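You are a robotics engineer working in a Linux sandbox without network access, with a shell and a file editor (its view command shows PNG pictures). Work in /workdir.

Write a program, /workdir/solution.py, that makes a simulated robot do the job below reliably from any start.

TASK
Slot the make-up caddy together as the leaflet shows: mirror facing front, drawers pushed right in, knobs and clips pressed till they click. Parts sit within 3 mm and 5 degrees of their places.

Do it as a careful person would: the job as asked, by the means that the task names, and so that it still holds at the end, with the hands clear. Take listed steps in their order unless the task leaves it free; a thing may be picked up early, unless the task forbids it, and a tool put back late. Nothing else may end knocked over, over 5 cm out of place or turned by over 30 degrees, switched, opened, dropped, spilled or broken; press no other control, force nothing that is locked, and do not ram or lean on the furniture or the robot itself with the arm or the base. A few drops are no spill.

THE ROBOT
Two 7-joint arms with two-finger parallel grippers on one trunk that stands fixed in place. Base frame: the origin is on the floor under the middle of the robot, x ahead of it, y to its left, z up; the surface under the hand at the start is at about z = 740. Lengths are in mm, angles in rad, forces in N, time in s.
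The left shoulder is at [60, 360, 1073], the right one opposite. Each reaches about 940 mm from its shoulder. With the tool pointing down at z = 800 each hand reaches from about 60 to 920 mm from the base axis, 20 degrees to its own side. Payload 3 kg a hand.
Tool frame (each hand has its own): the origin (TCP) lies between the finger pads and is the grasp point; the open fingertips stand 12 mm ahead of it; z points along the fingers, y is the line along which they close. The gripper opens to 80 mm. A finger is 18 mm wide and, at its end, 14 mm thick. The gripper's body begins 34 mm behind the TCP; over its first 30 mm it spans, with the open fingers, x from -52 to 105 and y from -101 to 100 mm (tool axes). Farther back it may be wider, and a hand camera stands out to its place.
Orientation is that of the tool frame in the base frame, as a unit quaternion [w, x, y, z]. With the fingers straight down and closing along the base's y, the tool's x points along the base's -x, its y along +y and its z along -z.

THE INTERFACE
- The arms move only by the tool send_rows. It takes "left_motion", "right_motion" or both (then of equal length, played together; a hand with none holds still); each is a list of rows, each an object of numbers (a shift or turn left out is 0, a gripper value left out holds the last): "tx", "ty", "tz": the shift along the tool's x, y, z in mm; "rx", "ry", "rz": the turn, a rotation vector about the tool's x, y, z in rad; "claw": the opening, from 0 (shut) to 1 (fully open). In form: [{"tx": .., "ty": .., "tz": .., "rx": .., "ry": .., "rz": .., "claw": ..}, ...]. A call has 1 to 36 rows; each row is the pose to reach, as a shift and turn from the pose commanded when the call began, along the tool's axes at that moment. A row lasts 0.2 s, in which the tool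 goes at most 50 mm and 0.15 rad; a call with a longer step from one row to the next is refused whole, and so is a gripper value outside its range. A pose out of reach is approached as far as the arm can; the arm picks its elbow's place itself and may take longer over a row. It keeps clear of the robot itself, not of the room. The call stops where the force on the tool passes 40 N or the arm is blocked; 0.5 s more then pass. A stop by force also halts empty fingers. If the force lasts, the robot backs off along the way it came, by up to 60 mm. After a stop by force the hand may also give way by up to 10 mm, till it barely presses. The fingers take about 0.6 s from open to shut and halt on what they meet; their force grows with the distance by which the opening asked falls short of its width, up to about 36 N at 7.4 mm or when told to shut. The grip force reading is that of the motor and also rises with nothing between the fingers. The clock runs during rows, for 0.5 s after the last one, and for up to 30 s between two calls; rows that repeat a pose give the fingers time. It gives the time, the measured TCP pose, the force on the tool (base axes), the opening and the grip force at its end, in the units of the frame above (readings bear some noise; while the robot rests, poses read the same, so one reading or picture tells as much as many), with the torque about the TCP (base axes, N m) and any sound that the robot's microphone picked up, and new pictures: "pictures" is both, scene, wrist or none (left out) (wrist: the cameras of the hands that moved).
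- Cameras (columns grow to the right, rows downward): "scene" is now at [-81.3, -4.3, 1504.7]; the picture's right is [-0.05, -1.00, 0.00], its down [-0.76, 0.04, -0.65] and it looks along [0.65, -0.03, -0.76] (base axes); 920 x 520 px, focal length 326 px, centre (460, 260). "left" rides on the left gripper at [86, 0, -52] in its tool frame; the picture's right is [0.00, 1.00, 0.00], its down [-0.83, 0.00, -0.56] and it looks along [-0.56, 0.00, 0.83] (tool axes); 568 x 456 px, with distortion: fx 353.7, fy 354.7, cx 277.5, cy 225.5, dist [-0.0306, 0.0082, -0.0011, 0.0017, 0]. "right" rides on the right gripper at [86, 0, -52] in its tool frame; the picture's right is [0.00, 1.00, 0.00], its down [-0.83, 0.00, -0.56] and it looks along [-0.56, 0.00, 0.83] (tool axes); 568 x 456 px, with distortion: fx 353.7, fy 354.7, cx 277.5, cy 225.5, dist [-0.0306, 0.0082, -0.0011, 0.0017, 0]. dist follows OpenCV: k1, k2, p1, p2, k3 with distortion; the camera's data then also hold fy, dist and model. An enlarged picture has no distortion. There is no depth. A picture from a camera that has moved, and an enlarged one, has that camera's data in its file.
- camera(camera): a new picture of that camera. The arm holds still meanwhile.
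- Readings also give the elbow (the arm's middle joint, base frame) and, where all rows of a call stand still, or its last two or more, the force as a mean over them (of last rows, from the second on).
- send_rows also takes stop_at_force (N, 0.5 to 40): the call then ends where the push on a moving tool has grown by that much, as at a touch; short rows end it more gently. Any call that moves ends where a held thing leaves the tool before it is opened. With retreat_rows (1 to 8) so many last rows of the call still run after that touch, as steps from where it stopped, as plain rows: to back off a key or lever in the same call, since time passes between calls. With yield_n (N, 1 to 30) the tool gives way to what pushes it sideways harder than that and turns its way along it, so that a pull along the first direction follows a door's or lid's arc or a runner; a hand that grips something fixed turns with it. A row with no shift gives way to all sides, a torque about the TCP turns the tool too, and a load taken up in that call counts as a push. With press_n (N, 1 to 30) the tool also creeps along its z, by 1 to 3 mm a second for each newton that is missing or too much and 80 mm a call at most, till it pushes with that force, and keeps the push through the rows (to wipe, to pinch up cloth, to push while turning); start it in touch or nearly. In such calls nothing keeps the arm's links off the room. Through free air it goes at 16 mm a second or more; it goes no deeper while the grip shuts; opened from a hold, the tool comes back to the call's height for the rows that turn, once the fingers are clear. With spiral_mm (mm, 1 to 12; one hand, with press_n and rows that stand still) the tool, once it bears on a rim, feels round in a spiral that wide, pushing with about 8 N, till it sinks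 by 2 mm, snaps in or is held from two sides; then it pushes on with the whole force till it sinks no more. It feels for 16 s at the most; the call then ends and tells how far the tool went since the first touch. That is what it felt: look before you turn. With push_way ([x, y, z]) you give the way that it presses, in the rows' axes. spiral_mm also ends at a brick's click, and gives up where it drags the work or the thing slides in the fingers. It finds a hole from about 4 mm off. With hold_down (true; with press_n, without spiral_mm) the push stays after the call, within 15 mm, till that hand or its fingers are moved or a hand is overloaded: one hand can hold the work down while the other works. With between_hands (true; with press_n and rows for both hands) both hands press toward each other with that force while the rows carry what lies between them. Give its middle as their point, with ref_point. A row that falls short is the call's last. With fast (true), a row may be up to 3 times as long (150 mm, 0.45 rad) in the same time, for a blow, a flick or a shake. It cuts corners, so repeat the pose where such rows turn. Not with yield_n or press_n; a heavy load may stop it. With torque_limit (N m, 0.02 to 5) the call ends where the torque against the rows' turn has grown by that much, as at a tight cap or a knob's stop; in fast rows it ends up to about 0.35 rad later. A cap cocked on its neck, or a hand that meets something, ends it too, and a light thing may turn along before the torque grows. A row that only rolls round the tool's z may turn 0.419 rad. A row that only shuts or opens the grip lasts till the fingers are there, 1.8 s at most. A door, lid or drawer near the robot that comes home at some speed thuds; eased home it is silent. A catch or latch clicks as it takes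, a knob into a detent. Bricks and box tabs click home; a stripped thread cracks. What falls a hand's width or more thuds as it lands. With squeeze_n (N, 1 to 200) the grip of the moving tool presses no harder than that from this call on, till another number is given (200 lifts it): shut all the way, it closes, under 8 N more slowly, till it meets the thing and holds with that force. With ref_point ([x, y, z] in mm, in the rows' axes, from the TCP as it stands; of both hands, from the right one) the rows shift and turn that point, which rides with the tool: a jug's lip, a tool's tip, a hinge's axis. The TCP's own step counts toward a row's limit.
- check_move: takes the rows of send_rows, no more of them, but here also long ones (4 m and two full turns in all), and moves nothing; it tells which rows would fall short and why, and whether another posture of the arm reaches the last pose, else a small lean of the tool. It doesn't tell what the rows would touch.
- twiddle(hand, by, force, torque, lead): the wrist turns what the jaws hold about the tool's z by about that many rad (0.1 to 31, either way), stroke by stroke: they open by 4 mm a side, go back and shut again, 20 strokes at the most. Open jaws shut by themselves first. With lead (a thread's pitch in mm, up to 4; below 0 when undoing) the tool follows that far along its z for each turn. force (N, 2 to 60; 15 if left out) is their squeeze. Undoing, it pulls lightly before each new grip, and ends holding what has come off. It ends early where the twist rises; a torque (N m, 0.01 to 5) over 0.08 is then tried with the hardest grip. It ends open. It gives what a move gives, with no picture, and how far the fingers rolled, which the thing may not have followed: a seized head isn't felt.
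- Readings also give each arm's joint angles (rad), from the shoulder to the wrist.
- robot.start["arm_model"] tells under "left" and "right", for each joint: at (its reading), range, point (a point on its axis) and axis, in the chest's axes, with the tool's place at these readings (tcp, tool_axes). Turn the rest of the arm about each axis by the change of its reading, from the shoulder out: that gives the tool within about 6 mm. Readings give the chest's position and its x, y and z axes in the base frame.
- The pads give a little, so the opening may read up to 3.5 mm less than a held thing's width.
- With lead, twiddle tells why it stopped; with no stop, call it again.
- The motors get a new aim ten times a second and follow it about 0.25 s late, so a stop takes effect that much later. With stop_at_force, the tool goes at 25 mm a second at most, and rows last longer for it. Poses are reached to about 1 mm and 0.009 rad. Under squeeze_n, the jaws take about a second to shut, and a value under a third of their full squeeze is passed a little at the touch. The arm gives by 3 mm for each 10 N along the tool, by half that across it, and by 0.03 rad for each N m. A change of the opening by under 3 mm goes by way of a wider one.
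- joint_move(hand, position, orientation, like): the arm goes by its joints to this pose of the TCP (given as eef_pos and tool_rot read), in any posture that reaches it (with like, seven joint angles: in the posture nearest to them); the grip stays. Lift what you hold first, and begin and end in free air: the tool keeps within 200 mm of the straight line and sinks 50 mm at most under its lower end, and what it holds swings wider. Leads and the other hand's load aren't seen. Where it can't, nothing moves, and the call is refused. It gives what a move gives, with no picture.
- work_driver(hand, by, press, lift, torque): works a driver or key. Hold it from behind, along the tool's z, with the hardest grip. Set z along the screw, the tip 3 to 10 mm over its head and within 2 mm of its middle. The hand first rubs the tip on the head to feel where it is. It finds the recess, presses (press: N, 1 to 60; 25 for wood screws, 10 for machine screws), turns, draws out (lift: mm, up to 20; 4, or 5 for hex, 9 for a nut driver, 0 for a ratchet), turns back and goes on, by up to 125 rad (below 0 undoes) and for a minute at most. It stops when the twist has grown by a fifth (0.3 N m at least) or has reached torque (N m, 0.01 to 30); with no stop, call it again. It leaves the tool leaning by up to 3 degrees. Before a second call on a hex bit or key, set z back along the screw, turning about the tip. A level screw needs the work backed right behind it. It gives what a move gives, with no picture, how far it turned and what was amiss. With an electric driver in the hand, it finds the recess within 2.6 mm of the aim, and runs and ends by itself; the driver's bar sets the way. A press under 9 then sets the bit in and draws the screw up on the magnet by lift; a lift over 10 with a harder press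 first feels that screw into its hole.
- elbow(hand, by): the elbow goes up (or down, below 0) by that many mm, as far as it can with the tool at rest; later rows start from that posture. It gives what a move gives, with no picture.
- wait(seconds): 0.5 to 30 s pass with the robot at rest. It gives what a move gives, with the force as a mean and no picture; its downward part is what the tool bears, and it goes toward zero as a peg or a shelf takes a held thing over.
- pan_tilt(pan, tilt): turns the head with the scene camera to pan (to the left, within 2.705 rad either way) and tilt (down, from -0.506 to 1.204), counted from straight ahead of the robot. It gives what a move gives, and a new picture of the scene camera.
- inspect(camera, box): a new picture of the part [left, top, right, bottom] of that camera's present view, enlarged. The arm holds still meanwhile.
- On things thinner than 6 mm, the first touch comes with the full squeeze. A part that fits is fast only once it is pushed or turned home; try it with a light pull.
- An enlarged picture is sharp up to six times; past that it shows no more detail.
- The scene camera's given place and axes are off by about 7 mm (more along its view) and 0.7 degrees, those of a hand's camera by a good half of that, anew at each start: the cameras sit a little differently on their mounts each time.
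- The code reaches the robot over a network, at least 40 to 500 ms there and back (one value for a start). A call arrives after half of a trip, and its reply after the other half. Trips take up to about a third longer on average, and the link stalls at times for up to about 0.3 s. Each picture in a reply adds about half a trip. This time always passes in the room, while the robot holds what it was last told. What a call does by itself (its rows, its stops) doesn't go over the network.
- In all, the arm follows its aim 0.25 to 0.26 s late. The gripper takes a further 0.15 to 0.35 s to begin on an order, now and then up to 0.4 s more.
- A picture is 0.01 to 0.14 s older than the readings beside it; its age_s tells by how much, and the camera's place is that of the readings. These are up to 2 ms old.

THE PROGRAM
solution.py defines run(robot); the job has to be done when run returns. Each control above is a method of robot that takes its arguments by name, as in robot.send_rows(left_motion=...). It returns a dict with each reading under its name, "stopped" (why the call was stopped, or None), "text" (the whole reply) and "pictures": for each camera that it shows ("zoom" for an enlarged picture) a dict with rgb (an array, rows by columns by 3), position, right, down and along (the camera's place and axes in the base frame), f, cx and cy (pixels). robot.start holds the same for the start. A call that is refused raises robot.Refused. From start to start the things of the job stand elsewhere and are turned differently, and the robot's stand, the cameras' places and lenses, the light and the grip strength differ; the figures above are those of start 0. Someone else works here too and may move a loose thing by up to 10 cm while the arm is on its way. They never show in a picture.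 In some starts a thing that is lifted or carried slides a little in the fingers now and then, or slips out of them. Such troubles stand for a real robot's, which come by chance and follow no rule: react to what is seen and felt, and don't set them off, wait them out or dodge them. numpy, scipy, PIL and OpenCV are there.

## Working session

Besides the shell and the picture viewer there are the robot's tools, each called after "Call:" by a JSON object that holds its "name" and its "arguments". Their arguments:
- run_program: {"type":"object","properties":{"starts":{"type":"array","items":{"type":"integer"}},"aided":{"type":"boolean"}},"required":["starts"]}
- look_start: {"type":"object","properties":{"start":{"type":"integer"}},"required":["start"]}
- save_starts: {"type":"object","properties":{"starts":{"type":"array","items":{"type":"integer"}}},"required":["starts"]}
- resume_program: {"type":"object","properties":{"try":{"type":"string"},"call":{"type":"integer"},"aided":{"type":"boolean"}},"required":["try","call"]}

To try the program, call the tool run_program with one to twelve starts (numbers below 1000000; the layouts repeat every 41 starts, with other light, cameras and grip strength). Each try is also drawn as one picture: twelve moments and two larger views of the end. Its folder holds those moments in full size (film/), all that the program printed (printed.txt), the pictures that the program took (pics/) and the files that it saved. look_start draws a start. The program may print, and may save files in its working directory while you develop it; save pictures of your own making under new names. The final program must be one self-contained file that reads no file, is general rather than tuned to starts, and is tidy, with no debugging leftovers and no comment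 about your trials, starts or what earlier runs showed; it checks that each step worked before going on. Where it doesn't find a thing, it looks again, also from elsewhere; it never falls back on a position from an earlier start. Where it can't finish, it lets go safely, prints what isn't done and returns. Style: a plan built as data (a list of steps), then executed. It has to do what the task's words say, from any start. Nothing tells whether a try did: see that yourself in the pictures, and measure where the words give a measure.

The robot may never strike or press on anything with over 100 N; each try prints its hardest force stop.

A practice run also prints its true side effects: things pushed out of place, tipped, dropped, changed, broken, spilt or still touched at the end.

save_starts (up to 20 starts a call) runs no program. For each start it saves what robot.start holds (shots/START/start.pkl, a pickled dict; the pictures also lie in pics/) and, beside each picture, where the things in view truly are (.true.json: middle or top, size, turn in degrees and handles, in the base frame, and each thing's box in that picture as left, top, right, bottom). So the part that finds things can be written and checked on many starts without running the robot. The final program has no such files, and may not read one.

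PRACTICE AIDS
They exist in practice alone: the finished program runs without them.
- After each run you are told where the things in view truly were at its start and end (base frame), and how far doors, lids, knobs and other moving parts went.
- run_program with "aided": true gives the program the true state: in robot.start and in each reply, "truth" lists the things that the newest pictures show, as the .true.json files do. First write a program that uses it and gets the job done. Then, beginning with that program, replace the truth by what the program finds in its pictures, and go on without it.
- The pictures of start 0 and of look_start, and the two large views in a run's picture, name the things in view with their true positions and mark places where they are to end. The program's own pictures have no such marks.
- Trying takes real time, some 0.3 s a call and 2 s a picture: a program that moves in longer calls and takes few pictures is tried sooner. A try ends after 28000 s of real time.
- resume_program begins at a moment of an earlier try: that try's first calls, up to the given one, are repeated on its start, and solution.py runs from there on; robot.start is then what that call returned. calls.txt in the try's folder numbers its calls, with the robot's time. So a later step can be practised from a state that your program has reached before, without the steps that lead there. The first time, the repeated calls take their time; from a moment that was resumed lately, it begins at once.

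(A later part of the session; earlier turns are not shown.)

Call:
{"name": "run_program", "arguments": {"starts": [2,3,4,5,7,8,9,10,13,14,23,29], "aided": true}}

```text
start 2: the program ran to its end; ended at 328 s after 103 calls; force stops 0; side effects: none; picture: runs/023_start2/film.png
truly, at the start (base frame, mm): caddy base middle [510.0, -38.0, 746.0], turned -4.0 degrees; sloping side wall middle [578.0, 188.0, 792.0], turned -90.0 degrees; left post wall middle [578.0, 102.0, 830.0], turned -90.0 degrees; sloping side wall middle [578.0, 146.0, 792.0], turned -90.0 degrees; right post wall middle [578.0, 65.0, 830.0], turned -90.0 degrees; pocket front middle [701.0, 190.0, 772.0], turned 90.0 degrees; pocket divider middle [746.0, 190.0, 782.0], turned 90.0 degrees; pocket front middle [701.0, 94.0, 772.0], turned -90.0 degrees; pocket divider middle [746.0, 94.0, 782.0], turned -90.0 degrees; arched mirror middle [790.0, 142.0, 783.0], turned -90.0 degrees; long back board middle [793.0, -125.0, 788.0], turned -90.0 degrees; drawer shelf middle [734.0, -332.0, 758.0], turned -91.0 degrees; window board middle [724.0, -477.0, 758.0], turned -90.0 degrees; small drawer middle [534.0, -298.0, 759.0], turned -115.0 degrees; small drawer middle [541.0, -477.0, 759.0], turned -108.0 degrees; brush cup middle [503.0, 297.0, 790.0], turned -15.0 degrees
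truly, at the end (base frame, mm): caddy base middle [510.0, -38.0, 746.0], turned -4.0 degrees; sloping side wall middle [578.0, 188.0, 792.0], turned -90.0 degrees; left post wall middle [578.0, 102.0, 830.0], turned -90.0 degrees; sloping side wall middle [578.0, 146.0, 792.0], turned -90.0 degrees; right post wall middle [578.0, 65.0, 830.0], turned -90.0 degrees; pocket front middle [701.0, 190.0, 772.0], turned 90.0 degrees; pocket divider middle [746.0, 190.0, 782.0], turned 90.0 degrees; pocket front middle [701.0, 94.0, 772.0], turned -90.0 degrees; pocket divider middle [746.0, 94.0, 782.0], turned -90.0 degrees; arched mirror middle [790.0, 142.0, 783.0], turned -90.0 degrees; long back board middle [793.0, -125.0, 788.0], turned -90.0 degrees; drawer shelf middle [734.0, -332.0, 758.0], turned -91.0 degrees; window board middle [724.0, -477.0, 758.0], turned -90.0 degrees; small drawer middle [534.0, -298.0, 759.0], turned -115.0 degrees; small drawer middle [541.0, -477.0, 759.0], turned -108.0 degrees; brush cup middle [503.0, 297.0, 790.0], turned -15.0 degrees
The caddy is assembled.

start 3: the program did not end by itself; ended at 116 s after 47 calls; force stops 0; side effects: none; picture: runs/023_start3/film.png
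truly, at the start (base frame, mm): caddy base middle [437.0, -99.0, 746.0], turned -3.0 degrees; sloping side wall middle [578.0, 138.0, 792.0], turned -90.0 degrees; left post wall middle [578.0, 52.0, 830.0], turned -90.0 degrees; sloping side wall middle [578.0, 96.0, 792.0], turned -90.0 degrees; right post wall middle [578.0, 15.0, 830.0], turned -90.0 degrees; pocket front middle [701.0, 140.0, 772.0], turned 90.0 degrees; pocket divider middle [746.0, 140.0, 782.0], turned 90.0 degrees; pocket front middle [701.0, 44.0, 772.0], turned -90.0 degrees; pocket divider middle [746.0, 44.0, 782.0], turned -90.0 degrees; arched mirror middle [790.0, 92.0, 783.0], turned -90.0 degrees; long back board middle [793.0, -175.0, 788.0], turned -90.0 degrees; drawer shelf middle [726.0, -390.0, 758.0], turned -90.0 degrees; window board middle [724.0, -527.0, 758.0], turned -90.0 degrees; small drawer middle [524.0, -303.0, 759.0], turned -103.0 degrees; small drawer middle [508.0, -445.0, 759.0], turned -125.0 degrees; brush cup middle [546.0, 277.0, 790.0], turned -138.0 degrees
truly, at the end (base frame, mm): caddy base middle [437.0, -99.0, 746.0], turned -3.0 degrees; sloping side wall middle [578.0, 138.0, 792.0], turned -90.0 degrees; left post wall middle [578.0, 52.0, 830.0], turned -90.0 degrees; sloping side wall middle [578.0, 96.0, 792.0], turned -90.0 degrees; right post wall middle [578.0, 15.0, 830.0], turned -90.0 degrees; pocket front middle [701.0, 140.0, 772.0], turned 90.0 degrees; pocket divider middle [746.0, 140.0, 782.0], turned 90.0 degrees; pocket front middle [701.0, 44.0, 772.0], turned -90.0 degrees; pocket divider middle [746.0, 44.0, 782.0], turned -90.0 degrees; arched mirror middle [790.0, 92.0, 783.0], turned -90.0 degrees; long back board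 middle [793.0, -175.0, 788.0], turned -90.0 degrees; drawer shelf middle [726.0, -390.0, 758.0], turned -90.0 degrees; window board middle [724.0, -527.0, 758.0], turned -90.0 degrees; small drawer middle [524.0, -303.0, 759.0], turned -103.0 degrees; small drawer middle [508.0, -445.0, 759.0], turned -125.0 degrees; brush cup middle [546.0, 277.0, 790.0], turned -138.0 degrees

start 4: the program did not end by itself; ended at 158 s after 59 calls; force stops 0; side effects: none; picture: runs/023_start4/film.png
truly, at the start (base frame, mm): caddy base middle [503.0, -160.0, 746.0], turned 8.0 degrees; sloping side wall middle [578.0, 138.0, 792.0], turned -90.0 degrees; left post wall middle [578.0, 51.0, 830.0], turned -90.0 degrees; sloping side wall middle [578.0, 96.0, 792.0], turned -90.0 degrees; right post wall middle [578.0, 15.0, 830.0], turned -90.0 degrees; pocket front middle [701.0, 140.0, 772.0], turned 90.0 degrees; pocket divider middle [746.0, 140.0, 782.0], turned 90.0 degrees; pocket front middle [701.0, 44.0, 772.0], turned -90.0 degrees; pocket divider middle [746.0, 44.0, 782.0], turned -90.0 degrees; arched mirror middle [790.0, 92.0, 783.0], turned -90.0 degrees; long back board middle [793.0, -175.0, 788.0], turned -90.0 degrees; drawer shelf middle [726.0, -390.0, 758.0], turned -90.0 degrees; window board middle [724.0, -527.0, 758.0], turned -90.0 degrees; small drawer middle [503.0, -394.0, 759.0], turned -87.0 degrees; small drawer middle [573.0, -505.0, 759.0], turned -85.0 degrees; brush cup middle [462.0, 235.0, 790.0], turned 112.0 degrees
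truly, at the end (base frame, mm): caddy base middle [503.0, -160.0, 746.0], turned 8.0 degrees; sloping side wall middle [578.0, 138.0, 792.0], turned -90.0 degrees; left post wall middle [578.0, 51.0, 830.0], turned -90.0 degrees; sloping side wall middle [578.0, 96.0, 792.0], turned -90.0 degrees; right post wall middle [578.0, 15.0, 830.0], turned -90.0 degrees; pocket front middle [701.0, 140.0, 772.0], turned 90.0 degrees; pocket divider middle [746.0, 140.0, 782.0], turned 90.0 degrees; pocket front middle [701.0, 44.0, 772.0], turned -90.0 degrees; pocket divider middle [746.0, 44.0, 782.0], turned -90.0 degrees; arched mirror middle [790.0, 92.0, 783.0], turned -90.0 degrees; long back board middle [793.0, -175.0, 788.0], turned -90.0 degrees; drawer shelf middle [726.0, -390.0, 758.0], turned -90.0 degrees; window board middle [724.0, -527.0, 758.0], turned -90.0 degrees; small drawer middle [503.0, -394.0, 759.0], turned -87.0 degrees; small drawer middle [573.0, -505.0, 759.0], turned -85.0 degrees; brush cup middle [462.0, 235.0, 790.0], turned 112.0 degrees

start 5: the program ran to its end; ended at 326 s after 101 calls; force stops 0; side effects: none; picture: runs/023_start5/film.png
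truly, at the start (base frame, mm): caddy base middle [504.0, -124.0, 746.0], turned -47.0 degrees; sloping side wall middle [578.0, 188.0, 792.0], turned -90.0 degrees; left post wall middle [578.0, 102.0, 830.0], turned -90.0 degrees; sloping side wall middle [578.0, 146.0, 792.0], turned -90.0 degrees; right post wall middle [578.0, 65.0, 830.0], turned -90.0 degrees; pocket front middle [701.0, 190.0, 772.0], turned 90.0 degrees; pocket divider middle [746.0, 190.0, 782.0], turned 90.0 degrees; pocket front middle [701.0, 94.0, 772.0], turned -90.0 degrees; pocket divider middle [746.0, 94.0, 782.0], turned -90.0 degrees; arched mirror middle [790.0, 142.0, 783.0], turned -90.0 degrees; long back board middle [793.0, -125.0, 788.0], turned -90.0 degrees; drawer shelf middle [726.0, -340.0, 758.0], turned -90.0 degrees; window board middle [724.0, -477.0, 758.0], turned -90.0 degrees; small drawer middle [450.0, -343.0, 759.0], turned -73.0 degrees; small drawer middle [591.0, -360.0, 759.0], turned -100.0 degrees; brush cup middle [774.0, 262.0, 790.0], turned 0.0 degrees
truly, at the end (base frame, mm): caddy base middle [504.0, -124.0, 746.0], turned -47.0 degrees; sloping side wall middle [578.0, 188.0, 792.0], turned -90.0 degrees; left post wall middle [578.0, 102.0, 830.0], turned -90.0 degrees; sloping side wall middle [578.0, 146.0, 792.0], turned -90.0 degrees; right post wall middle [578.0, 65.0, 830.0], turned -90.0 degrees; pocket front middle [701.0, 190.0, 772.0], turned 90.0 degrees; pocket divider middle [746.0, 190.0, 782.0], turned 90.0 degrees; pocket front middle [701.0, 94.0, 772.0], turned -90.0 degrees; pocket divider middle [746.0, 94.0, 782.0], turned -90.0 degrees; arched mirror middle [790.0, 142.0, 783.0], turned -90.0 degrees; long back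 board middle [793.0, -125.0, 788.0], turned -90.0 degrees; drawer shelf middle [726.0, -340.0, 758.0], turned -90.0 degrees; window board middle [724.0, -477.0, 758.0], turned -90.0 degrees; small drawer middle [450.0, -343.0, 759.0], turned -73.0 degrees; small drawer middle [591.0, -360.0, 759.0], turned -100.0 degrees; brush cup middle [774.0, 262.0, 790.0], turned 0.0 degrees
The caddy is assembled.

start 7: the program ran to its end; ended at 332 s after 103 calls; force stops 0; side effects: none; picture: runs/023_start7/film.png
truly, at the start (base frame, mm): caddy base middle [487.0, -50.0, 746.0], turned -173.0 degrees; sloping side wall middle [628.0, 238.0, 792.0], turned -90.0 degrees; left post wall middle [628.0, 152.0, 830.0], turned -90.0 degrees; sloping side wall middle [628.0, 196.0, 792.0], turned -90.0 degrees; right post wall middle [628.0, 115.0, 830.0], turned -90.0 degrees; pocket front middle [751.0, 240.0, 772.0], turned 90.0 degrees; pocket divider middle [796.0, 240.0, 782.0], turned 90.0 degrees; pocket front middle [751.0, 144.0, 772.0], turned -90.0 degrees; pocket divider middle [796.0, 144.0, 782.0], turned -90.0 degrees; arched mirror middle [840.0, 192.0, 783.0], turned -90.0 degrees; long back board middle [843.0, -75.0, 788.0], turned -90.0 degrees; drawer shelf middle [776.0, -290.0, 758.0], turned -90.0 degrees; window board middle [772.0, -427.0, 758.0], turned -91.0 degrees; small drawer middle [536.0, -216.0, 759.0], turned -78.0 degrees; small drawer middle [633.0, -383.0, 759.0], turned -119.0 degrees; brush cup middle [562.0, 318.0, 790.0], turned 37.0 degrees
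truly, at the end (base frame, mm): caddy base middle [487.0, -50.0, 746.0], turned -173.0 degrees; sloping side wall middle [628.0, 238.0, 792.0], turned -90.0 degrees; left post wall middle [628.0, 152.0, 830.0], turned -90.0 degrees; sloping side wall middle [628.0, 196.0, 792.0], turned -90.0 degrees; right post wall middle [628.0, 115.0, 830.0], turned -90.0 degrees; pocket front middle [751.0, 240.0, 772.0], turned 90.0 degrees; pocket divider middle [796.0, 240.0, 782.0], turned 90.0 degrees; pocket front middle [751.0, 144.0, 772.0], turned -90.0 degrees; pocket divider middle [796.0, 144.0, 782.0], turned -90.0 degrees; arched mirror middle [840.0, 192.0, 783.0], turned -90.0 degrees; long back board middle [843.0, -75.0, 788.0], turned -90.0 degrees; drawer shelf middle [776.0, -290.0, 758.0], turned -90.0 degrees; window board middle [772.0, -427.0, 758.0], turned -91.0 degrees; small drawer middle [536.0, -216.0, 759.0], turned -78.0 degrees; small drawer middle [633.0, -383.0, 759.0], turned -119.0 degrees; brush cup middle [562.0, 318.0, 790.0], turned 37.0 degrees
The caddy is assembled.

start 8: the program ran to its end; ended at 333 s after 106 calls; force stops 0; side effects: none; picture: runs/023_start8/film.png
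truly, at the start (base frame, mm): caddy base middle [487.0, -68.0, 746.0], turned -123.0 degrees; sloping side wall middle [578.0, 238.0, 792.0], turned -90.0 degrees; left post wall middle [578.0, 152.0, 830.0], turned -90.0 degrees; sloping side wall middle [578.0, 196.0, 792.0], turned -90.0 degrees; right post wall middle [578.0, 115.0, 830.0], turned -90.0 degrees; pocket front middle [701.0, 240.0, 772.0], turned 90.0 degrees; pocket divider middle [746.0, 240.0, 782.0], turned 90.0 degrees; pocket front middle [701.0, 144.0, 772.0], turned -90.0 degrees; pocket divider middle [746.0, 144.0, 782.0], turned -90.0 degrees; arched mirror middle [790.0, 192.0, 783.0], turned -90.0 degrees; long back board middle [793.0, -75.0, 788.0], turned -90.0 degrees; drawer shelf middle [730.0, -302.0, 754.0], turned -94.0 degrees; window board middle [728.0, -430.0, 758.0], turned -87.0 degrees; small drawer middle [530.0, -279.0, 759.0], turned -93.0 degrees; small drawer middle [502.0, -420.0, 759.0], turned -60.0 degrees; brush cup middle [547.0, 300.0, 790.0], turned -162.0 degrees
truly, at the end (base frame, mm): caddy base middle [487.0, -68.0, 746.0], turned -123.0 degrees; sloping side wall middle [578.0, 238.0, 792.0], turned -90.0 degrees; left post wall middle [578.0, 152.0, 830.0], turned -90.0 degrees; sloping side wall middle [578.0, 196.0, 792.0], turned -90.0 degrees; right post wall middle [578.0, 115.0, 830.0], turned -90.0 degrees; pocket front middle [701.0, 240.0, 772.0], turned 90.0 degrees; pocket divider middle [746.0, 240.0, 782.0], turned 90.0 degrees; pocket front middle [701.0, 144.0, 772.0], turned -90.0 degrees; pocket divider middle [746.0, 144.0, 782.0], turned -90.0 degrees; arched mirror middle [790.0, 192.0, 783.0], turned -90.0 degrees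; long back board middle [793.0, -75.0, 788.0], turned -90.0 degrees; drawer shelf middle [730.0, -302.0, 754.0], turned -94.0 degrees; window board middle [728.0, -430.0, 758.0], turned -87.0 degrees; small drawer middle [530.0, -279.0, 759.0], turned -93.0 degrees; small drawer middle [502.0, -420.0, 759.0], turned -60.0 degrees; brush cup middle [547.0, 300.0, 790.0], turned -162.0 degrees
The caddy is assembled.

start 9: the program ran to its end; ended at 314 s after 107 calls; force stops 0; side effects: none; picture: runs/023_start9/film.png
truly, at the start (base frame, mm): caddy base middle [563.0, -97.0, 746.0], turned -88.0 degrees; sloping side wall middle [578.0, 238.0, 792.0], turned -90.0 degrees; left post wall middle [578.0, 151.0, 830.0], turned -90.0 degrees; sloping side wall middle [578.0, 196.0, 792.0], turned -90.0 degrees; right post wall middle [578.0, 115.0, 830.0], turned -90.0 degrees; pocket front middle [701.0, 240.0, 772.0], turned 90.0 degrees; pocket divider middle [746.0, 240.0, 782.0], turned 90.0 degrees; pocket front middle [701.0, 144.0, 772.0], turned -90.0 degrees; pocket divider middle [746.0, 144.0, 782.0], turned -90.0 degrees; arched mirror middle [790.0, 192.0, 783.0], turned -90.0 degrees; long back board middle [793.0, -75.0, 788.0], turned -90.0 degrees; drawer shelf middle [726.0, -290.0, 758.0], turned -90.0 degrees; window board middle [724.0, -427.0, 758.0], turned -90.0 degrees; small drawer middle [503.0, -289.0, 759.0], turned -88.0 degrees; small drawer middle [514.0, -414.0, 759.0], turned -80.0 degrees; brush cup middle [404.0, 122.0, 790.0], turned 138.0 degrees
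truly, at the end (base frame, mm): caddy base middle [563.0, -97.0, 746.0], turned -88.0 degrees; sloping side wall middle [578.0, 238.0, 792.0], turned -90.0 degrees; left post wall middle [578.0, 151.0, 830.0], turned -90.0 degrees; sloping side wall middle [578.0, 196.0, 792.0], turned -90.0 degrees; right post wall middle [578.0, 115.0, 830.0], turned -90.0 degrees; pocket front middle [701.0, 240.0, 772.0], turned 90.0 degrees; pocket divider middle [746.0, 240.0, 782.0], turned 90.0 degrees; pocket front middle [701.0, 144.0, 772.0], turned -90.0 degrees; pocket divider middle [746.0, 144.0, 782.0], turned -90.0 degrees; arched mirror middle [790.0, 192.0, 783.0], turned -90.0 degrees; long back board middle [793.0, -75.0, 788.0], turned -90.0 degrees; drawer shelf middle [726.0, -290.0, 758.0], turned -90.0 degrees; window board middle [724.0, -427.0, 758.0], turned -90.0 degrees; small drawer middle [503.0, -289.0, 759.0], turned -88.0 degrees; small drawer middle [514.0, -414.0, 759.0], turned -80.0 degrees; brush cup middle [404.0, 122.0, 790.0], turned 138.0 degrees
The caddy is assembled.

start 10: the program ran to its end; ended at 311 s after 113 calls; force stops 0; side effects: none; picture: runs/023_start10/film.png
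truly, at the start (base frame, mm): caddy base middle [489.0, -35.0, 746.0], turned 38.0 degrees; sloping side wall middle [578.0, 238.0, 792.0], turned -90.0 degrees; left post wall middle [578.0, 152.0, 830.0], turned -90.0 degrees; sloping side wall middle [578.0, 196.0, 792.0], turned -90.0 degrees; right post wall middle [578.0, 115.0, 830.0], turned -90.0 degrees; pocket front middle [701.0, 240.0, 772.0], turned 90.0 degrees; pocket divider middle [746.0, 240.0, 782.0], turned 90.0 degrees; pocket front middle [701.0, 144.0, 772.0], turned -90.0 degrees; pocket divider middle [746.0, 144.0, 782.0], turned -90.0 degrees; arched mirror middle [790.0, 192.0, 783.0], turned -90.0 degrees; long back board middle [793.0, -75.0, 788.0], turned -90.0 degrees; drawer shelf middle [731.0, -298.0, 758.0], turned -92.0 degrees; window board middle [724.0, -427.0, 758.0], turned -90.0 degrees; small drawer middle [493.0, -245.0, 759.0], turned -90.0 degrees; small drawer middle [460.0, -440.0, 759.0], turned -76.0 degrees; brush cup middle [381.0, 282.0, 790.0], turned -40.0 degrees
truly, at the end (base frame, mm): caddy base middle [489.0, -35.0, 746.0], turned 38.0 degrees; sloping side wall middle [578.0, 238.0, 792.0], turned -90.0 degrees; left post wall middle [578.0, 152.0, 830.0], turned -90.0 degrees; sloping side wall middle [578.0, 196.0, 792.0], turned -90.0 degrees; right post wall middle [578.0, 115.0, 830.0], turned -90.0 degrees; pocket front middle [701.0, 240.0, 772.0], turned 90.0 degrees; pocket divider middle [746.0, 240.0, 782.0], turned 90.0 degrees; pocket front middle [701.0, 144.0, 772.0], turned -90.0 degrees; pocket divider middle [746.0, 144.0, 782.0], turned -90.0 degrees; arched mirror middle [790.0, 192.0, 783.0], turned -90.0 degrees; long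 back board middle [793.0, -75.0, 788.0], turned -90.0 degrees; drawer shelf middle [731.0, -298.0, 758.0], turned -92.0 degrees; window board middle [724.0, -427.0, 758.0], turned -90.0 degrees; small drawer middle [493.0, -245.0, 759.0], turned -90.0 degrees; small drawer middle [460.0, -440.0, 759.0], turned -76.0 degrees; brush cup middle [381.0, 282.0, 790.0], turned -40.0 degrees
The caddy is assembled.

start 13: the program ran to its end; ended at 377 s after 126 calls; force stops 0; side effects: none; picture: runs/023_start13/film.png
truly, at the start (base frame, mm): caddy base middle [480.0, -75.0, 746.0], turned -173.0 degrees; sloping side wall middle [578.0, 238.0, 792.0], turned -90.0 degrees; left post wall middle [578.0, 152.0, 830.0], turned -90.0 degrees; sloping side wall middle [578.0, 196.0, 792.0], turned -90.0 degrees; right post wall middle [578.0, 115.0, 830.0], turned -90.0 degrees; pocket front middle [701.0, 240.0, 772.0], turned 90.0 degrees; pocket divider middle [746.0, 240.0, 782.0], turned 90.0 degrees; pocket front middle [701.0, 144.0, 772.0], turned -90.0 degrees; pocket divider middle [746.0, 144.0, 782.0], turned -90.0 degrees; arched mirror middle [790.0, 192.0, 783.0], turned -90.0 degrees; long back board middle [793.0, -75.0, 788.0], turned -90.0 degrees; drawer shelf middle [726.0, -290.0, 758.0], turned -90.0 degrees; window board middle [726.0, -427.0, 758.0], turned -88.0 degrees; small drawer middle [482.0, -225.0, 759.0], turned -83.0 degrees; small drawer middle [587.0, -463.0, 759.0], turned -75.0 degrees; brush cup middle [687.0, -66.0, 790.0], turned -45.0 degrees
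truly, at the end (base frame, mm): caddy base middle [480.0, -75.0, 746.0], turned -173.0 degrees; sloping side wall middle [578.0, 238.0, 792.0], turned -90.0 degrees; left post wall middle [578.0, 152.0, 830.0], turned -90.0 degrees; sloping side wall middle [578.0, 196.0, 792.0], turned -90.0 degrees; right post wall middle [578.0, 115.0, 830.0], turned -90.0 degrees; pocket front middle [701.0, 240.0, 772.0], turned 90.0 degrees; pocket divider middle [746.0, 240.0, 782.0], turned 90.0 degrees; pocket front middle [701.0, 144.0, 772.0], turned -90.0 degrees; pocket divider middle [746.0, 144.0, 782.0], turned -90.0 degrees; arched mirror middle [790.0, 192.0, 783.0], turned -90.0 degrees; long back board middle [793.0, -75.0, 788.0], turned -90.0 degrees; drawer shelf middle [726.0, -290.0, 758.0], turned -90.0 degrees; window board middle [726.0, -427.0, 758.0], turned -88.0 degrees; small drawer middle [482.0, -225.0, 759.0], turned -83.0 degrees; small drawer middle [587.0, -463.0, 759.0], turned -75.0 degrees; brush cup middle [687.0, -66.0, 790.0], turned -45.0 degrees
The caddy is assembled.

start 14: the program ran to its end; ended at 330 s after 106 calls; force stops 0; side effects: none; picture: runs/023_start14/film.png
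truly, at the start (base frame, mm): caddy base middle [496.0, -61.0, 746.0], turned -126.0 degrees; sloping side wall middle [578.0, 238.0, 792.0], turned -90.0 degrees; left post wall middle [578.0, 151.0, 830.0], turned -90.0 degrees; sloping side wall middle [578.0, 196.0, 792.0], turned -90.0 degrees; right post wall middle [578.0, 115.0, 830.0], turned -90.0 degrees; pocket front middle [701.0, 240.0, 772.0], turned 90.0 degrees; pocket divider middle [746.0, 240.0, 782.0], turned 90.0 degrees; pocket front middle [701.0, 144.0, 772.0], turned -90.0 degrees; pocket divider middle [746.0, 144.0, 782.0], turned -90.0 degrees; arched mirror middle [790.0, 192.0, 783.0], turned -90.0 degrees; long back board middle [793.0, -75.0, 788.0], turned -90.0 degrees; drawer shelf middle [734.0, -304.0, 754.0], turned -90.0 degrees; window board middle [724.0, -427.0, 758.0], turned -90.0 degrees; small drawer middle [475.0, -290.0, 759.0], turned -85.0 degrees; small drawer middle [477.0, -434.0, 759.0], turned -106.0 degrees; brush cup middle [341.0, 243.0, 790.0], turned 98.0 degrees
truly, at the end (base frame, mm): caddy base middle [496.0, -61.0, 746.0], turned -126.0 degrees; sloping side wall middle [578.0, 238.0, 792.0], turned -90.0 degrees; left post wall middle [578.0, 151.0, 830.0], turned -90.0 degrees; sloping side wall middle [578.0, 196.0, 792.0], turned -90.0 degrees; right post wall middle [578.0, 115.0, 830.0], turned -90.0 degrees; pocket front middle [701.0, 240.0, 772.0], turned 90.0 degrees; pocket divider middle [746.0, 240.0, 782.0], turned 90.0 degrees; pocket front middle [701.0, 144.0, 772.0], turned -90.0 degrees; pocket divider middle [746.0, 144.0, 782.0], turned -90.0 degrees; arched mirror middle [790.0, 192.0, 783.0], turned -90.0 degrees;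 long back board middle [793.0, -75.0, 788.0], turned -90.0 degrees; drawer shelf middle [734.0, -304.0, 754.0], turned -90.0 degrees; window board middle [724.0, -427.0, 758.0], turned -90.0 degrees; small drawer middle [475.0, -290.0, 759.0], turned -85.0 degrees; small drawer middle [477.0, -434.0, 759.0], turned -106.0 degrees; brush cup middle [341.0, 243.0, 790.0], turned 98.0 degrees
The caddy is assembled.

start 23: the program ran to its end; ended at 326 s after 109 calls; force stops 0; side effects: none; picture: runs/023_start23/film.png
truly, at the start (base frame, mm): caddy base middle [478.0, -22.0, 746.0], turned 29.0 degrees; sloping side wall middle [578.0, 238.0, 792.0], turned -90.0 degrees; left post wall middle [578.0, 152.0, 830.0], turned -90.0 degrees; sloping side wall middle [578.0, 196.0, 792.0], turned -90.0 degrees; right post wall middle [578.0, 115.0, 830.0], turned -90.0 degrees; pocket front middle [701.0, 240.0, 772.0], turned 90.0 degrees; pocket divider middle [746.0, 240.0, 782.0], turned 90.0 degrees; pocket front middle [701.0, 144.0, 772.0], turned -90.0 degrees; pocket divider middle [746.0, 144.0, 782.0], turned -90.0 degrees; arched mirror middle [790.0, 192.0, 783.0], turned -90.0 degrees; long back board middle [793.0, -75.0, 788.0], turned -90.0 degrees; drawer shelf middle [724.0, -281.0, 758.0], turned -91.0 degrees; window board middle [724.0, -423.0, 758.0], turned -87.0 degrees; small drawer middle [553.0, -286.0, 759.0], turned -74.0 degrees; small drawer middle [527.0, -418.0, 759.0], turned -78.0 degrees; brush cup middle [596.0, 293.0, 790.0], turned -166.0 degrees
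truly, at the end (base frame, mm): caddy base middle [478.0, -22.0, 746.0], turned 29.0 degrees; sloping side wall middle [578.0, 238.0, 792.0], turned -90.0 degrees; left post wall middle [578.0, 152.0, 830.0], turned -90.0 degrees; sloping side wall middle [578.0, 196.0, 792.0], turned -90.0 degrees; right post wall middle [578.0, 115.0, 830.0], turned -90.0 degrees; pocket front middle [701.0, 240.0, 772.0], turned 90.0 degrees; pocket divider middle [746.0, 240.0, 782.0], turned 90.0 degrees; pocket front middle [701.0, 144.0, 772.0], turned -90.0 degrees; pocket divider middle [746.0, 144.0, 782.0], turned -90.0 degrees; arched mirror middle [790.0, 192.0, 783.0], turned -90.0 degrees; long back board middle [793.0, -75.0, 788.0], turned -90.0 degrees; drawer shelf middle [724.0, -281.0, 758.0], turned -91.0 degrees; window board middle [724.0, -423.0, 758.0], turned -87.0 degrees; small drawer middle [553.0, -286.0, 759.0], turned -74.0 degrees; small drawer middle [527.0, -418.0, 759.0], turned -78.0 degrees; brush cup middle [596.0, 293.0, 790.0], turned -166.0 degrees
The caddy is assembled.

start 29: the program did not end by itself; ended at 82 s after 39 calls; force stops 0; side effects: none; picture: runs/023_start29/film.png
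truly, at the start (base frame, mm): caddy base middle [454.0, -130.0, 746.0], turned -2.0 degrees; sloping side wall middle [578.0, 138.0, 792.0], turned -90.0 degrees; left post wall middle [578.0, 52.0, 830.0], turned -90.0 degrees; sloping side wall middle [578.0, 96.0, 792.0], turned -90.0 degrees; right post wall middle [578.0, 15.0, 830.0], turned -90.0 degrees; pocket front middle [701.0, 140.0, 772.0], turned 90.0 degrees; pocket divider middle [746.0, 140.0, 782.0], turned 90.0 degrees; pocket front middle [701.0, 44.0, 772.0], turned -90.0 degrees; pocket divider middle [746.0, 44.0, 782.0], turned -90.0 degrees; arched mirror middle [790.0, 92.0, 783.0], turned -90.0 degrees; long back board middle [793.0, -175.0, 788.0], turned -90.0 degrees; drawer shelf middle [726.0, -390.0, 758.0], turned -90.0 degrees; window board middle [726.0, -528.0, 758.0], turned -87.0 degrees; small drawer middle [494.0, -287.0, 759.0], turned -83.0 degrees; small drawer middle [539.0, -487.0, 759.0], turned -116.0 degrees; brush cup middle [546.0, 217.0, 790.0], turned 3.0 degrees
truly, at the end (base frame, mm): caddy base middle [454.0, -130.0, 746.0], turned -2.0 degrees; sloping side wall middle [578.0, 138.0, 792.0], turned -90.0 degrees; left post wall middle [578.0, 52.0, 830.0], turned -90.0 degrees; sloping side wall middle [578.0, 96.0, 792.0], turned -90.0 degrees; right post wall middle [578.0, 15.0, 830.0], turned -90.0 degrees; pocket front middle [701.0, 140.0, 772.0], turned 90.0 degrees; pocket divider middle [746.0, 140.0, 782.0], turned 90.0 degrees; pocket front middle [701.0, 44.0, 772.0], turned -90.0 degrees; pocket divider middle [746.0, 44.0, 782.0], turned -90.0 degrees; arched mirror middle [790.0, 92.0, 783.0], turned -90.0 degrees; long back board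 middle [793.0, -175.0, 788.0], turned -90.0 degrees; drawer shelf middle [726.0, -390.0, 758.0], turned -90.0 degrees; window board middle [726.0, -528.0, 758.0], turned -87.0 degrees; small drawer middle [494.0, -287.0, 759.0], turned -83.0 degrees; small drawer middle [539.0, -487.0, 759.0], turned -116.0 degrees; brush cup middle [546.0, 217.0, 790.0], turned 3.0 degrees
```

```bash
cd /workdir; for s in 3 4 29; do echo == $s; tail -n 5 runs/023_start$s/log.txt | cut -c1-220; tail -n 5 runs/023_start$s/printed.txt; tail -n 3 runs/023_start$s/calls.txt; done; ls runs/023_start3; grep -h "^end" runs/023*/log.txt
```

```text
== 3
#46 115.8 r joint n1 [0 0 0]   -> [ 528.3 -430.   923.6] F [-0.4  0.2  0. ] T [-0.07 -0.01  0.  ] w 80.0  
  f018 61.5s seek lower drawer views 3 r 55 q 0.97 [ 524.16 -303.06  776.48 -140.39 -112.56   -0.1 ]
  mark lower drawer 0.03 [ 524.16 -303.06  776.48 -112.56  140.38    0.09]
  f019 0.5s | lower drawer [-0.42 -0.22 -0.39 -0.07 -0.3   0.1 ] sup 0.74 n 506
  mark lower drawer 0.02 [ 523.64 -303.26  776.09 -112.55  140.14   -0.29]
45 113.1 s inspect
46 115.8 s joint_move
47 116.1 s inspect
== 4
  f027 0.8s | cup [ 0.77  2.06 -1.77 -0.31  0.12  0.23] sup 0.97 n 237
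  mark cup 1.51 [463.18 237.53 737.64  -0.23  -0.15 112.18]
  mark cup 1.41 [462.52 235.74 739.42  -0.14  -0.53 111.95]
  f028 0.7s | cup [-3.35 -0.08 -1.41 -0.32  0.34  1.11] sup 0.88 n 238
  mark cup 1.37 [458.87 235.39 738.    -0.02   0.   113.06]
57 150.2 s inspect
58 157.4 s joint_move
59 157.6 s inspect
== 29
  mark mirror 0.59 [790.38  91.94 745.34   0.     0.   -90.13]
  f015 1.2s | mirror [-0.21  0.6   0.55 -0.06 -0.25 -0.01] sup 0.96 n 233
  mark mirror 0.64 [790.33  92.5  745.89   0.15  -0.24 -90.14]
#37 78.0 l joint n1 [0 0 0]   -> [ 339.5  390.5 1140.4] F [ 0.4  1.  -0.7] T [-0.02  0.    0.  ] w 80.1  
#38 81.4 r joint n1 [0 0 0]   -> [ 339.5 -390.5 1139.9] F [0.2 0.2 0.1] T [0.   0.01 0.02] w 79.8  
37 78.0 s joint_move
38 81.4 s joint_move
39 81.5 s inspect
calls.txt
f001.jpg
f001.pkl
f002.jpg
f002.pkl
f003.jpg
f003.pkl
f004.jpg
f004.pkl
f005.jpg
f005.pkl
f006.jpg
f006.pkl
f007.jpg
f007.pkl
f008.jpg
f008.pkl
f009.jpg
f009.pkl
f010.jpg
f010.pkl
f011.jpg
f011.pkl
f012.jpg
f012.pkl
f013.jpg
f013.pkl
f014.jpg
f014.pkl
f015.jpg
f015.pkl
f016.jpg
f016.pkl
f017.jpg
f017.pkl
f018.jpg
f018.pkl
f019.jpg
f019.pkl
f020.pkl
film
film.png
log.txt
pics
printed.txt
solution.py
end clock 311 real 709 calls 113
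end clock 377 real 782 calls 126
end clock 330 real 719 calls 106
end clock 328 real 755 calls 103
end clock 326 real 757 calls 109
end clock 326 real 698 calls 101
end clock 332 real 690 calls 103
end clock 333 real 703 calls 106
end clock 314 real 734 calls 107
```

```bash
cd /workdir; free -m; cat /sys/fs/cgroup/memory.max /sys/fs/cgroup/memory.peak /sys/fs/cgroup/memory.events 2>/dev/null; nproc; dmesg 2>/dev/null | tail -3; grep -v "^#" runs/023_start13/log.txt | cut -c1-150 | tail -n 100
```

```text
               total        used        free      shared  buff/cache   available
Mem:            3987         335        3587          13         287        3651
Swap:              0           0           0
2
  mark base 0.06 [ 494.64  -66.8   752.03   -0.12    0.04 -173.1 ]
  f003 0.6s | base [-10.57 -11.14   0.12   0.01  -0.12   0.24] sup 1.00 n 364
  mark base 0.80 [ 484.06  -77.94  752.15    0.07    0.04 -172.86]
  mark base 0.01 [494.64 -66.8  752.03   0.03   0.08   6.9 ]
  f004 0.6s | base [-10.59 -11.15   0.08   0.    -0.15   0.24] sup 0.84 n 364
  mark base 0.01 [484.04 -77.95 752.11   0.02  -0.07   7.13]
  f005 1.6s | base [-17.12 -12.56  -0.95  -0.33   0.25   0.27] sup 0.94 n 473
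  f006 1.1s | base [-1.78  2.4  -0.03  0.08  0.11 -0.2 ] sup 0.94 n 475
  f007 1.3s | base [ 5.37 -3.2   0.57 -0.09 -0.51  0.02] sup 1.00 n 425
  f008 1.2s | base [-2.21  0.24 -0.72  0.06  0.17  0.23] sup 1.00 n 364
  f009 0.8s | base [-1.5   0.44  0.88 -0.11  0.16 -0.36] sup 0.95 n 475
  f010 0.5s | base [ 2.82 -0.42  0.85  0.23 -0.4   0.26] sup 1.00 n 364
  f011 0.7s | base [-3.61  2.01 -0.56  0.21  0.12 -0.14] sup 1.00 n 381
  f012 0.3s | base [ 1.21 -0.99  1.15 -0.11 -0.    0.21] sup 1.00 n 364
  f013 0.9s | base [ 6.4   0.92 -1.53  0.03 -0.02 -0.07] sup 0.92 n 475
  f014 0.7s | base [-1.05 -0.62  1.02  0.01  0.08 -0.06] sup 1.00 n 364
  f015 1.6s | base [-2.44 -0.85 -0.9   0.04 -0.18  0.03] sup 1.00 n 425
  ls [ 3.77  0.28 -1.61  0.12  0.26  0.35  4.26  2.23  1.54  0.03 -0.04  0.15 -0.15 -4.6   0.27 -0.01 -0.   -0.14] rms 0.214542784417901
  f016 15.3s | wall rack [-14.82  -7.39   0.66   0.04   0.06   0.03] sup 0.90 n 3545
  mark mirror 0.65 [789.68 192.58 746.27   0.     0.   -90.08]
  f017 1.1s | mirror [ 0.07 -0.64  1.07 -0.03 -0.35 -0.07] sup 0.93 n 233
  mark mirror 0.61 [789.98 191.92 747.35   0.25  -0.3  -90.16]
  f018 25.5s seek lower drawer views 1 r 400 q 0.97 [ 481.88 -224.31  777.23 -118.91 -134.82   -0.01]
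  f019 65.1s seek lower drawer views 3 r 55 q 1.00 [ 481.89 -224.92  777.23 -119.05 -134.96   -0.03]
  mark lower drawer 0.04 [ 481.89 -224.92  777.23 -134.97  119.06    0.06]
  f020 1.6s | lower drawer [-0.52 -0.89 -0.66 -0.31 -0.26  0.24] sup 0.79 n 506
  mark lower drawer 0.05 [ 481.28 -225.71  776.57  135.21 -118.76    0.58]
  f021 24.7s seek upper drawer views 1 r 400 q 0.95 [ 586.33 -463.03  777.23 -109.71 -142.34    0.24]
  f022 38.9s seek upper drawer views 3 r 55 q 0.99 [ 586.89 -463.64  777.24 -109.9  -142.51    0.01]
  mark upper drawer 0.04 [ 586.89 -463.64  777.24  142.53 -109.92   -0.06]
  f023 0.8s | upper drawer [-0.1  -0.   -0.66 -0.02 -0.23  0.24] sup 0.72 n 506
  mark upper drawer 0.05 [ 586.71 -463.64  776.58 -142.67  109.55   -0.25]
  f024 12.3s seek cup views 1 r 400 q 0.93 [689.58 -65.27 740.02  -0.9   -0.17 135.61]
  f025 38.1s seek cup views 3 r 49 q 0.72 [686.73 -65.55 740.22  -0.1    0.   -45.42]
  mark cup 1.43 [686.73 -65.55 740.22  -0.1    0.   -45.42]
  f026 0.5s | cup [ 3.81 -0.14 -2.8   0.02 -0.47 -0.24] sup 0.92 n 238
  mark cup 1.45 [690.95 -65.67 737.42   0.1   -0.44 -45.66]
  mark cup 1.68 [686.73 -65.55 740.22  -0.1    0.   -45.42]
  f027 0.9s | cup [ 0.3   3.08 -1.91  0.32  0.08  0.88] sup 0.90 n 238
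  mark cup 1.70 [686.96 -62.19 738.31   0.16   0.2  -44.54]
  mark cup 1.60 [686.73 -65.55 740.22  -0.1    0.   -45.42]
  f028 0.6s | cup [-2.53 -0.21 -2.82  0.13 -0.   -0.13] sup 0.87 n 238
  mark cup 1.53 [684.2  -65.64 737.4    0.02   0.05 -45.55]
  f029 16.1s seek shelf views 1 r 400 q 0.89 [ 740.13 -294.41  740.7    -1.39   -0.25   89.36]
  f030 12.6s seek shelf views 3 r 53 q 0.99 [ 726.22 -289.65  756.26    0.04   -0.01  -90.  ]
  f031 18.2s seek window board views 1 r 400 q 0.79 [ 740.78 -434.39  740.73   -0.06   -1.33  -88.89]
  f032 14.5s seek window board views 3 r 59 q 0.91 [ 726.36 -427.02  756.24    0.04   -0.03  -88.12]
  f033 6.3s seek left clip views 1 r 170 q 0.88 [ 681.41 -181.59  740.27   -0.09    0.03   12.86]
  f034 13.6s seek left clip views 3 r 27 q 0.83 [ 683.09 -182.    739.81   -1.57   -3.34 -163.35]
  mark left clip 0.21 [ 683.25 -181.46  752.29   25.85 -177.      3.62]
  f035 0.1s | left clip [ 0.03 -0.53  0.11 -0.01  0.06 -1.31] sup 0.50 n 52
  mark left clip 0.14 [ 683.3  -181.99  752.4    23.81 -177.19    3.6 ]
  mark left clip 0.05 [ 683.25 -181.46  752.29   25.85 -177.      3.62]
  f036 0.2s | left clip [-1.14  1.59 -1.61 -0.01 -0.09 -0.18] sup 0.69 n 68
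  mark left clip 0.04 [ 682.11 -179.87  750.68   25.58 -177.11    3.66]
  mark left clip 0.03 [ 683.25 -181.46  752.29   25.85 -177.      3.62]
  f037 0.2s | left clip [ 2.14  3.37 -2.9  -0.04  0.06 -0.74] sup 0.73 n 77
  mark left clip 0.02 [ 685.4  -178.09  749.39   24.7  -177.08    3.65]
  f038 3.9s seek right clip views 1 r 170 q 0.76 [ 573.93   37.62  740.28   -0.03   -0.06 -171.36]
  f039 6.9s seek right clip views 3 r 27 q 0.66 [ 575.     37.05  740.27   -0.      0.01 -170.98]
  mark right clip 0.29 [ 575.     37.05  752.77   14.15 -179.44   -0.01]
  f040 0.1s | right clip [ 0.27  0.77 -1.24  0.08 -0.04 -0.08] sup 0.63 n 62
  mark right clip 0.02 [575.27  37.81 751.53 -14.03 179.41   0.13]
  mark right clip 0.38 [ 575.     37.05  752.77   14.15 -179.44   -0.01]
  f041 0.2s | right clip [-0.46  0.09 -1.35  0.02  0.06 -1.76] sup 0.58 n 77
  mark right clip 0.10 [ 574.54   37.14  751.43   11.38 -179.59   -0.04]
  mark right clip 0.64 [ 575.     37.05  752.77   14.15 -179.44   -0.01]
  f042 0.3s | right clip [ 0.83 -0.02 -0.3   0.23  0.04  0.19] sup 0.69 n 58
  mark right clip 0.46 [ 575.83   37.01  752.47   14.45 -179.4    -0.37]
  f043 2.7s seek lower knob views 1 r 170 q 0.25 [715.28 -35.17 762.27  -0.07   0.03 -86.44]
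  f044 22.4s seek lower knob views 3 r 27 q 0.94 [747.04 -49.79 762.28  -0.01  -0.   175.25]
  f045 17.4s seek lower knob views 3 r 27 q 0.89 [747.11 -49.64 762.27   0.    -0.    53.02]
  f046 2.2s seek upper knob views 1 r 170 q 0.23 [ 725.37 -130.3   756.27 -175.31  -40.66   -0.02]
  f047 8.6s seek upper knob views 3 r 27 q 0.86 [747.26 -99.4  762.28  -0.    -0.   -17.59]
  f048 8.9s seek upper knob views 3 r 27 q 0.92 [746.85 -99.56 762.28  -0.    -0.   -16.53]
end clock 377 real 782 calls 126
wall rack None [577.66 175.89 740.27   0.     0.    -0.08]
right post wall wall rack [ -0.  -63.   13.5  -0.   -0.   -0. ]
left post wall wall rack [ -0.  -21.   13.5  -0.   -0.   -0. ]
right side wall wall rack [-0.  21.  13.5 -0.  -0.  -0. ]
left side wall wall rack [-0.  63.  13.5 -0.  -0.  -0. ]
pocket rack None [745.68 192.64 740.27   0.     0.    -0.08]
right pocket front pocket rack [-45.  -48.   13.5  -0.   -0.  -90. ]
left pocket front pocket rack [-45.   48.   13.5   0.   -0.   90. ]
right divider pocket rack [ -0.  -48.   13.5  -0.   -0.  -90. ]
left divider pocket rack [-0.  48.  13.5  0.  -0.  90. ]
mirror pocket rack [ 44.   0.   6.  -0.  -0. -90.]
back rack None [770.29 -74.4  740.27   0.     0.    -0.08]
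back board back rack [ 22.   0.   6.  -0.  -0. -90.]
stand None [ 724.87 -358.33  740.27    0.      0.     -0.08]
base None [ 480.3   -74.85  752.27   -0.01    0.01 -173.05]
lower drawer None [ 481.89 -224.92  777.23 -119.05 -134.96   -0.03]
upper drawer None [ 586.89 -463.64  777.24 -109.9  -142.51    0.01]
cup None [686.73 -65.55 740.22  -0.1    0.   -45.42]
shelf None [ 726.22 -289.65  756.26    0.04   -0.01  -90.  ]
window board None [ 726.36 -427.02  756.24    0.04   -0.03  -88.12]
left clip None [ 683.09 -182.    739.81   -1.57   -3.34 -163.35]
right clip None [ 575.     37.05  740.27   -0.      0.01 -170.98]
lower knob None [747.11 -49.64 762.27   0.    -0.    53.02]
upper knob None [746.85 -99.56 762.28  -0.    -0.   -16.53]
```

View /workdir/runs/023_start13/f019.jpg

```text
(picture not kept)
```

```bash
cd /workdir; cat dev/lev.py; cat dev/t14.py; for s in 2 5 7 8 9 10 14 23; do echo == $s; sed -n '/^end/,$p' runs/023_start$s/log.txt | tail -n 10 | tr -s ' ' | sed 's/None //' | tr '\n' ';' ; echo; done
```

```text
exec(open('/workdir/dev/lib.py').read())
def unpack(t):
    n,s,p=t
    if s is None: return None
    return Body(n, eval(s) if isinstance(s,str) else Shape(None,[Balls(*s)],step=0), p)
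def unview(d):
    return View(dict(rgb=cv2.imdecode(d['png'],1),f=d['f'],cx=d['c'][0],cy=d['c'][1]),d['pose'],[b for b in map(unpack,d['screens']) if b],d['cast'])
def loadfit(f):
    d=load(f); return [unview(v) for v in d['views']],{b.name:b for b in map(unpack,d['scene'])},d
if __name__=='__main__':
  import collections
  res=collections.defaultdict(list)
  for f in sorted(glob.glob('runs/017_start*/f0[4-9]?.pkl')):
    d=load(f)
    if 'guesses' not in d or len(d['views'])<2 or len(d['guesses'])<2: continue
    views,sc,d=loadfit(f); base=sc['base']
    grp=[sc[b[0]] for b in d['guesses'][1][0]]
    for v in views:
        g=Guess([base],(.7,.7,.7,.05,.05,.2)); P0=base.pose
        refine([g],[v],list(sc.values())); B=base.pose; M=B@inv(P0); base.pose=P0
        if g.seen<120: continue
        for b in grp:
            if 'post' not in b.name: continue
            L=inv(P0)@b.pose; L2=L.copy(); L2[2,3]=0
            w=Body('w',b.shape,B@L2)
            pts,dirs=v.edges_of([w],[x for x in sc.values() if x is not b]+[w])
            if not len(pts): continue
            px,dep,n=v.across(pts,dirs); off,cl=v.nearest_edge(px,n,4)
            gz=((v.project(pts+[0,0,1])[0]-px)*n).sum(1)
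            loc=place(inv(w.pose),pts)
            ok=(abs(dirs[:,2])<.05)&(cl>.5)&(abs(gz)>.6*v.focal/dep)
            for z,o in zip(loc[ok,2],(off/gz)[ok]): res[round(z,1)].append(o)
  for z in sorted(res): print(z,len(res[z]),np.percentile(res[z],[25,50,75]))
import os
os.environ['OMP_NUM_THREADS']=os.environ['OPENBLAS_NUM_THREADS']='1'
exec(open('/workdir/dev/lev.py').read().split("if __name__")[0])
ims=[]
for f in sorted(glob.glob('runs/022*/lost*.pkl')):
    views,sc,d=loadfit(f); n,s,last=d['lost']; b=Body(n,eval(s)); others=list(sc.values())
    t=time.time(); q,p=seek([b],views[1:],others,np.r_[last[:2,3],740.],200,lambda s: np.ones(len(s),bool))
    print(f,n,f'{q:.2f} {time.time()-t:.0f}s',untwist(p),flush=True); b.pose=p
    ims+=[overlay(v,[b],others+[b],1) for v in views[1:5]]
mont(ims,'pics/a.png',4,scale=.8)
== 2
base [510.25 -38.18 751.65 -0.01 -0.02 -3.91];lower drawer [ 540.59 -477.25 776.58 -145.59 -105.83 -0.01];upper drawer [ 534.22 -297.44 776.56 -151.66 -96.89 -0.07];cup [502.7 297.56 738.79 0.02 0.18 -15.08];shelf [ 734.83 -331.65 755.63 -0.01 0.01 88.54];window board [ 724.05 -476.52 755.61 0. 0.01 -90.11];left clip [ 582.28 -212.18 739.51 -1.29 -0.24 11.77];right clip [694.05 -14.35 739.14 -1.62 -1.59 37.44];lower knob [ 671.95 -195.83 746.49 54.7 71.21 7.86];upper knob [747.02 -99.54 761.65 0. -0. -72.18];
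== 5
base [ 503.86 -124.47 751.94 -0. 0.01 -47.26];lower drawer [ 591.25 -359.87 776.86 -138.3 -115.15 -0.02];upper drawer [ 449.52 -343.04 776.87 106.95 144.76 0.06];cup [773.91 262.06 738. 0.31 -0.19 179.55];shelf [ 726.28 -339.68 755.94 -0.03 0.06 -90.15];window board [ 724.18 -476.5 755.95 0.02 -0.02 -90.14];left clip [ 701.61 -109.87 739.94 0. -0. 96.58];right clip [718.51 -29.72 739.94 0. 0. 125.07];lower knob [747.25 -99.46 761.94 -0. -0. 16.29];upper knob [ 746.96 -149.28 761.94 -0. 0.01 72.47];
== 7
base [ 486.63 -49.93 752.01 -0.01 0. -172.7 ];lower drawer [ 633.24 -383.6 776.97 155.34 90.85 -0.01];upper drawer [ 535.94 -215.66 776.98 -113.28 -139.85 0.09];cup [ 561.58 319.65 739.06 0.08 0.46 -143.52];shelf [ 776.25 -289.49 755.99 0.01 0.01 89.96];window board [ 771.55 -426.49 755.99 -0.02 -0.02 -90.93];left clip [728.45 -32.62 739.76 -1.03 1.75 25.77];right clip [ 666.91 -163.5 739.15 -1.41 -1.12 34.52];lower knob [ 727.09 -129.92 747.01 87.46 60.48 90.06];upper knob [ 796.68 -49.7 762.01 0. -0. -167.95];
== 8
base [ 486.84 -67.98 752.05 -0. -0.01 -123.12];lower drawer [ 501.91 -420. 776.97 -89.86 -155.92 -0.06];upper drawer [ 530.16 -278.88 777.03 130.31 124.15 0.08];cup [546.9 299.91 740. -0.01 -0.03 17.8 ];shelf [ 730.33 -302.64 752.21 -7.46 7.05 85.44];window board [ 727.58 -429.85 756.06 0.03 -0.03 -87.35];left clip [638.09 36.35 738.98 -2.05 1.43 149.8 ];right clip [ 710.91 -75.76 739.57 -1.78 3.59 -167.52];lower knob [ 747.22 -99.82 762.05 0.01 -0. -167.27];upper knob [746.91 -49.83 762.05 -0. -0. -37.14];
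== 9
base [562.68 -96.53 751.73 -0.01 0. -87.85];lower drawer [ 514.26 -414.12 776.69 115.67 137.9 0.02];upper drawer [ 503.45 -288.63 776.65 -124.8 -129.68 -0.03];cup [404.02 122.19 739.69 -0.04 -0.02 137.61];shelf [ 726.18 -289.92 755.74 0.02 -0.01 89.89];window board [ 723.91 -426.66 755.77 0.01 0.02 -90.18];left clip [705.45 -98.93 739.73 0. 0. 121.89];right clip [ 666.55 22.15 739.13 1.11 1.93 -165.73];lower knob [710.46 -2.97 746.23 27.19 84.94 -28.15];upper knob [747.14 -99.66 761.74 0. 0. 7.97];
== 10
base [488.95 -34.79 752.23 0.01 0. 37.78];lower drawer [ 459.72 -440.2 777.2 -111.45 -141.31 -0.14];upper drawer [ 493.18 -244.91 777.18 -127.18 -127.37 -0.05];cup [380.63 282.12 740.18 -0.01 -0.06 140.09];shelf [ 731.32 -297.87 756.23 0.06 -0.03 88.05];window board [ 724.04 -426.5 756.27 0.03 0.01 -90.12];left clip [ 710.28 -103.84 740.11 -3.54 0.97 -17.6 ];right clip [ 677.1 -206.74 740.18 -3.43 -0.64 -18.59];lower knob [661.99 -7.75 756.23 -58.51 170.22 -0. ];upper knob [746.79 -99.5 762.23 -0. -0. 3.75];
== 14
base [ 495.56 -60.8 751.93 0.02 0.01 -125.75];lower drawer [ 476.35 -434.79 776.86 -143.85 -108.11 0.01];upper drawer [ 474.93 -290.43 776.88 -121.55 -132.74 -0.1 ];cup [340.28 241.96 739.61 -0.36 0.91 97.24];shelf [ 734.41 -303.99 751.88 -7.71 7.84 89.66];window board [ 723.75 -427.46 755.93 -0.03 -0.02 -89.79];left clip [680.8 14.3 739.53 -2.12 -0.38 154.15];right clip [ 711.21 -67.78 752.26 -159.83 -81.84 -2.13];lower knob [ 747.06 -100.03 761.93 -0. -0. 3.68];upper knob [ 747.15 -49.98 761.93 0. -0. -174.84];
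== 23
base [477.64 -22.17 752.05 -0.01 -0.01 28.43];lower drawer [ 526.84 -418.17 776.97 -112.8 -140.18 -0.03];upper drawer [ 553.16 -285.14 776.98 107.78 144.16 0.03];cup [596.21 293.16 740.03 -0.04 0. 13.52];shelf [ 723.67 -281.13 756.05 -0. 0.01 88.51];window board [ 723.9 -423.32 756.01 0.07 0.05 -86.86];left clip [672.16 -25.36 740.05 -0. -0. 109.63];right clip [ 691.41 -149.95 740.05 -0. 0. -36.4 ];lower knob [ 707.84 -125.54 746.62 -119.14 -37.4 125.55];upper knob [747.19 -49.55 762.05 -0.01 -0. 48.84];
```

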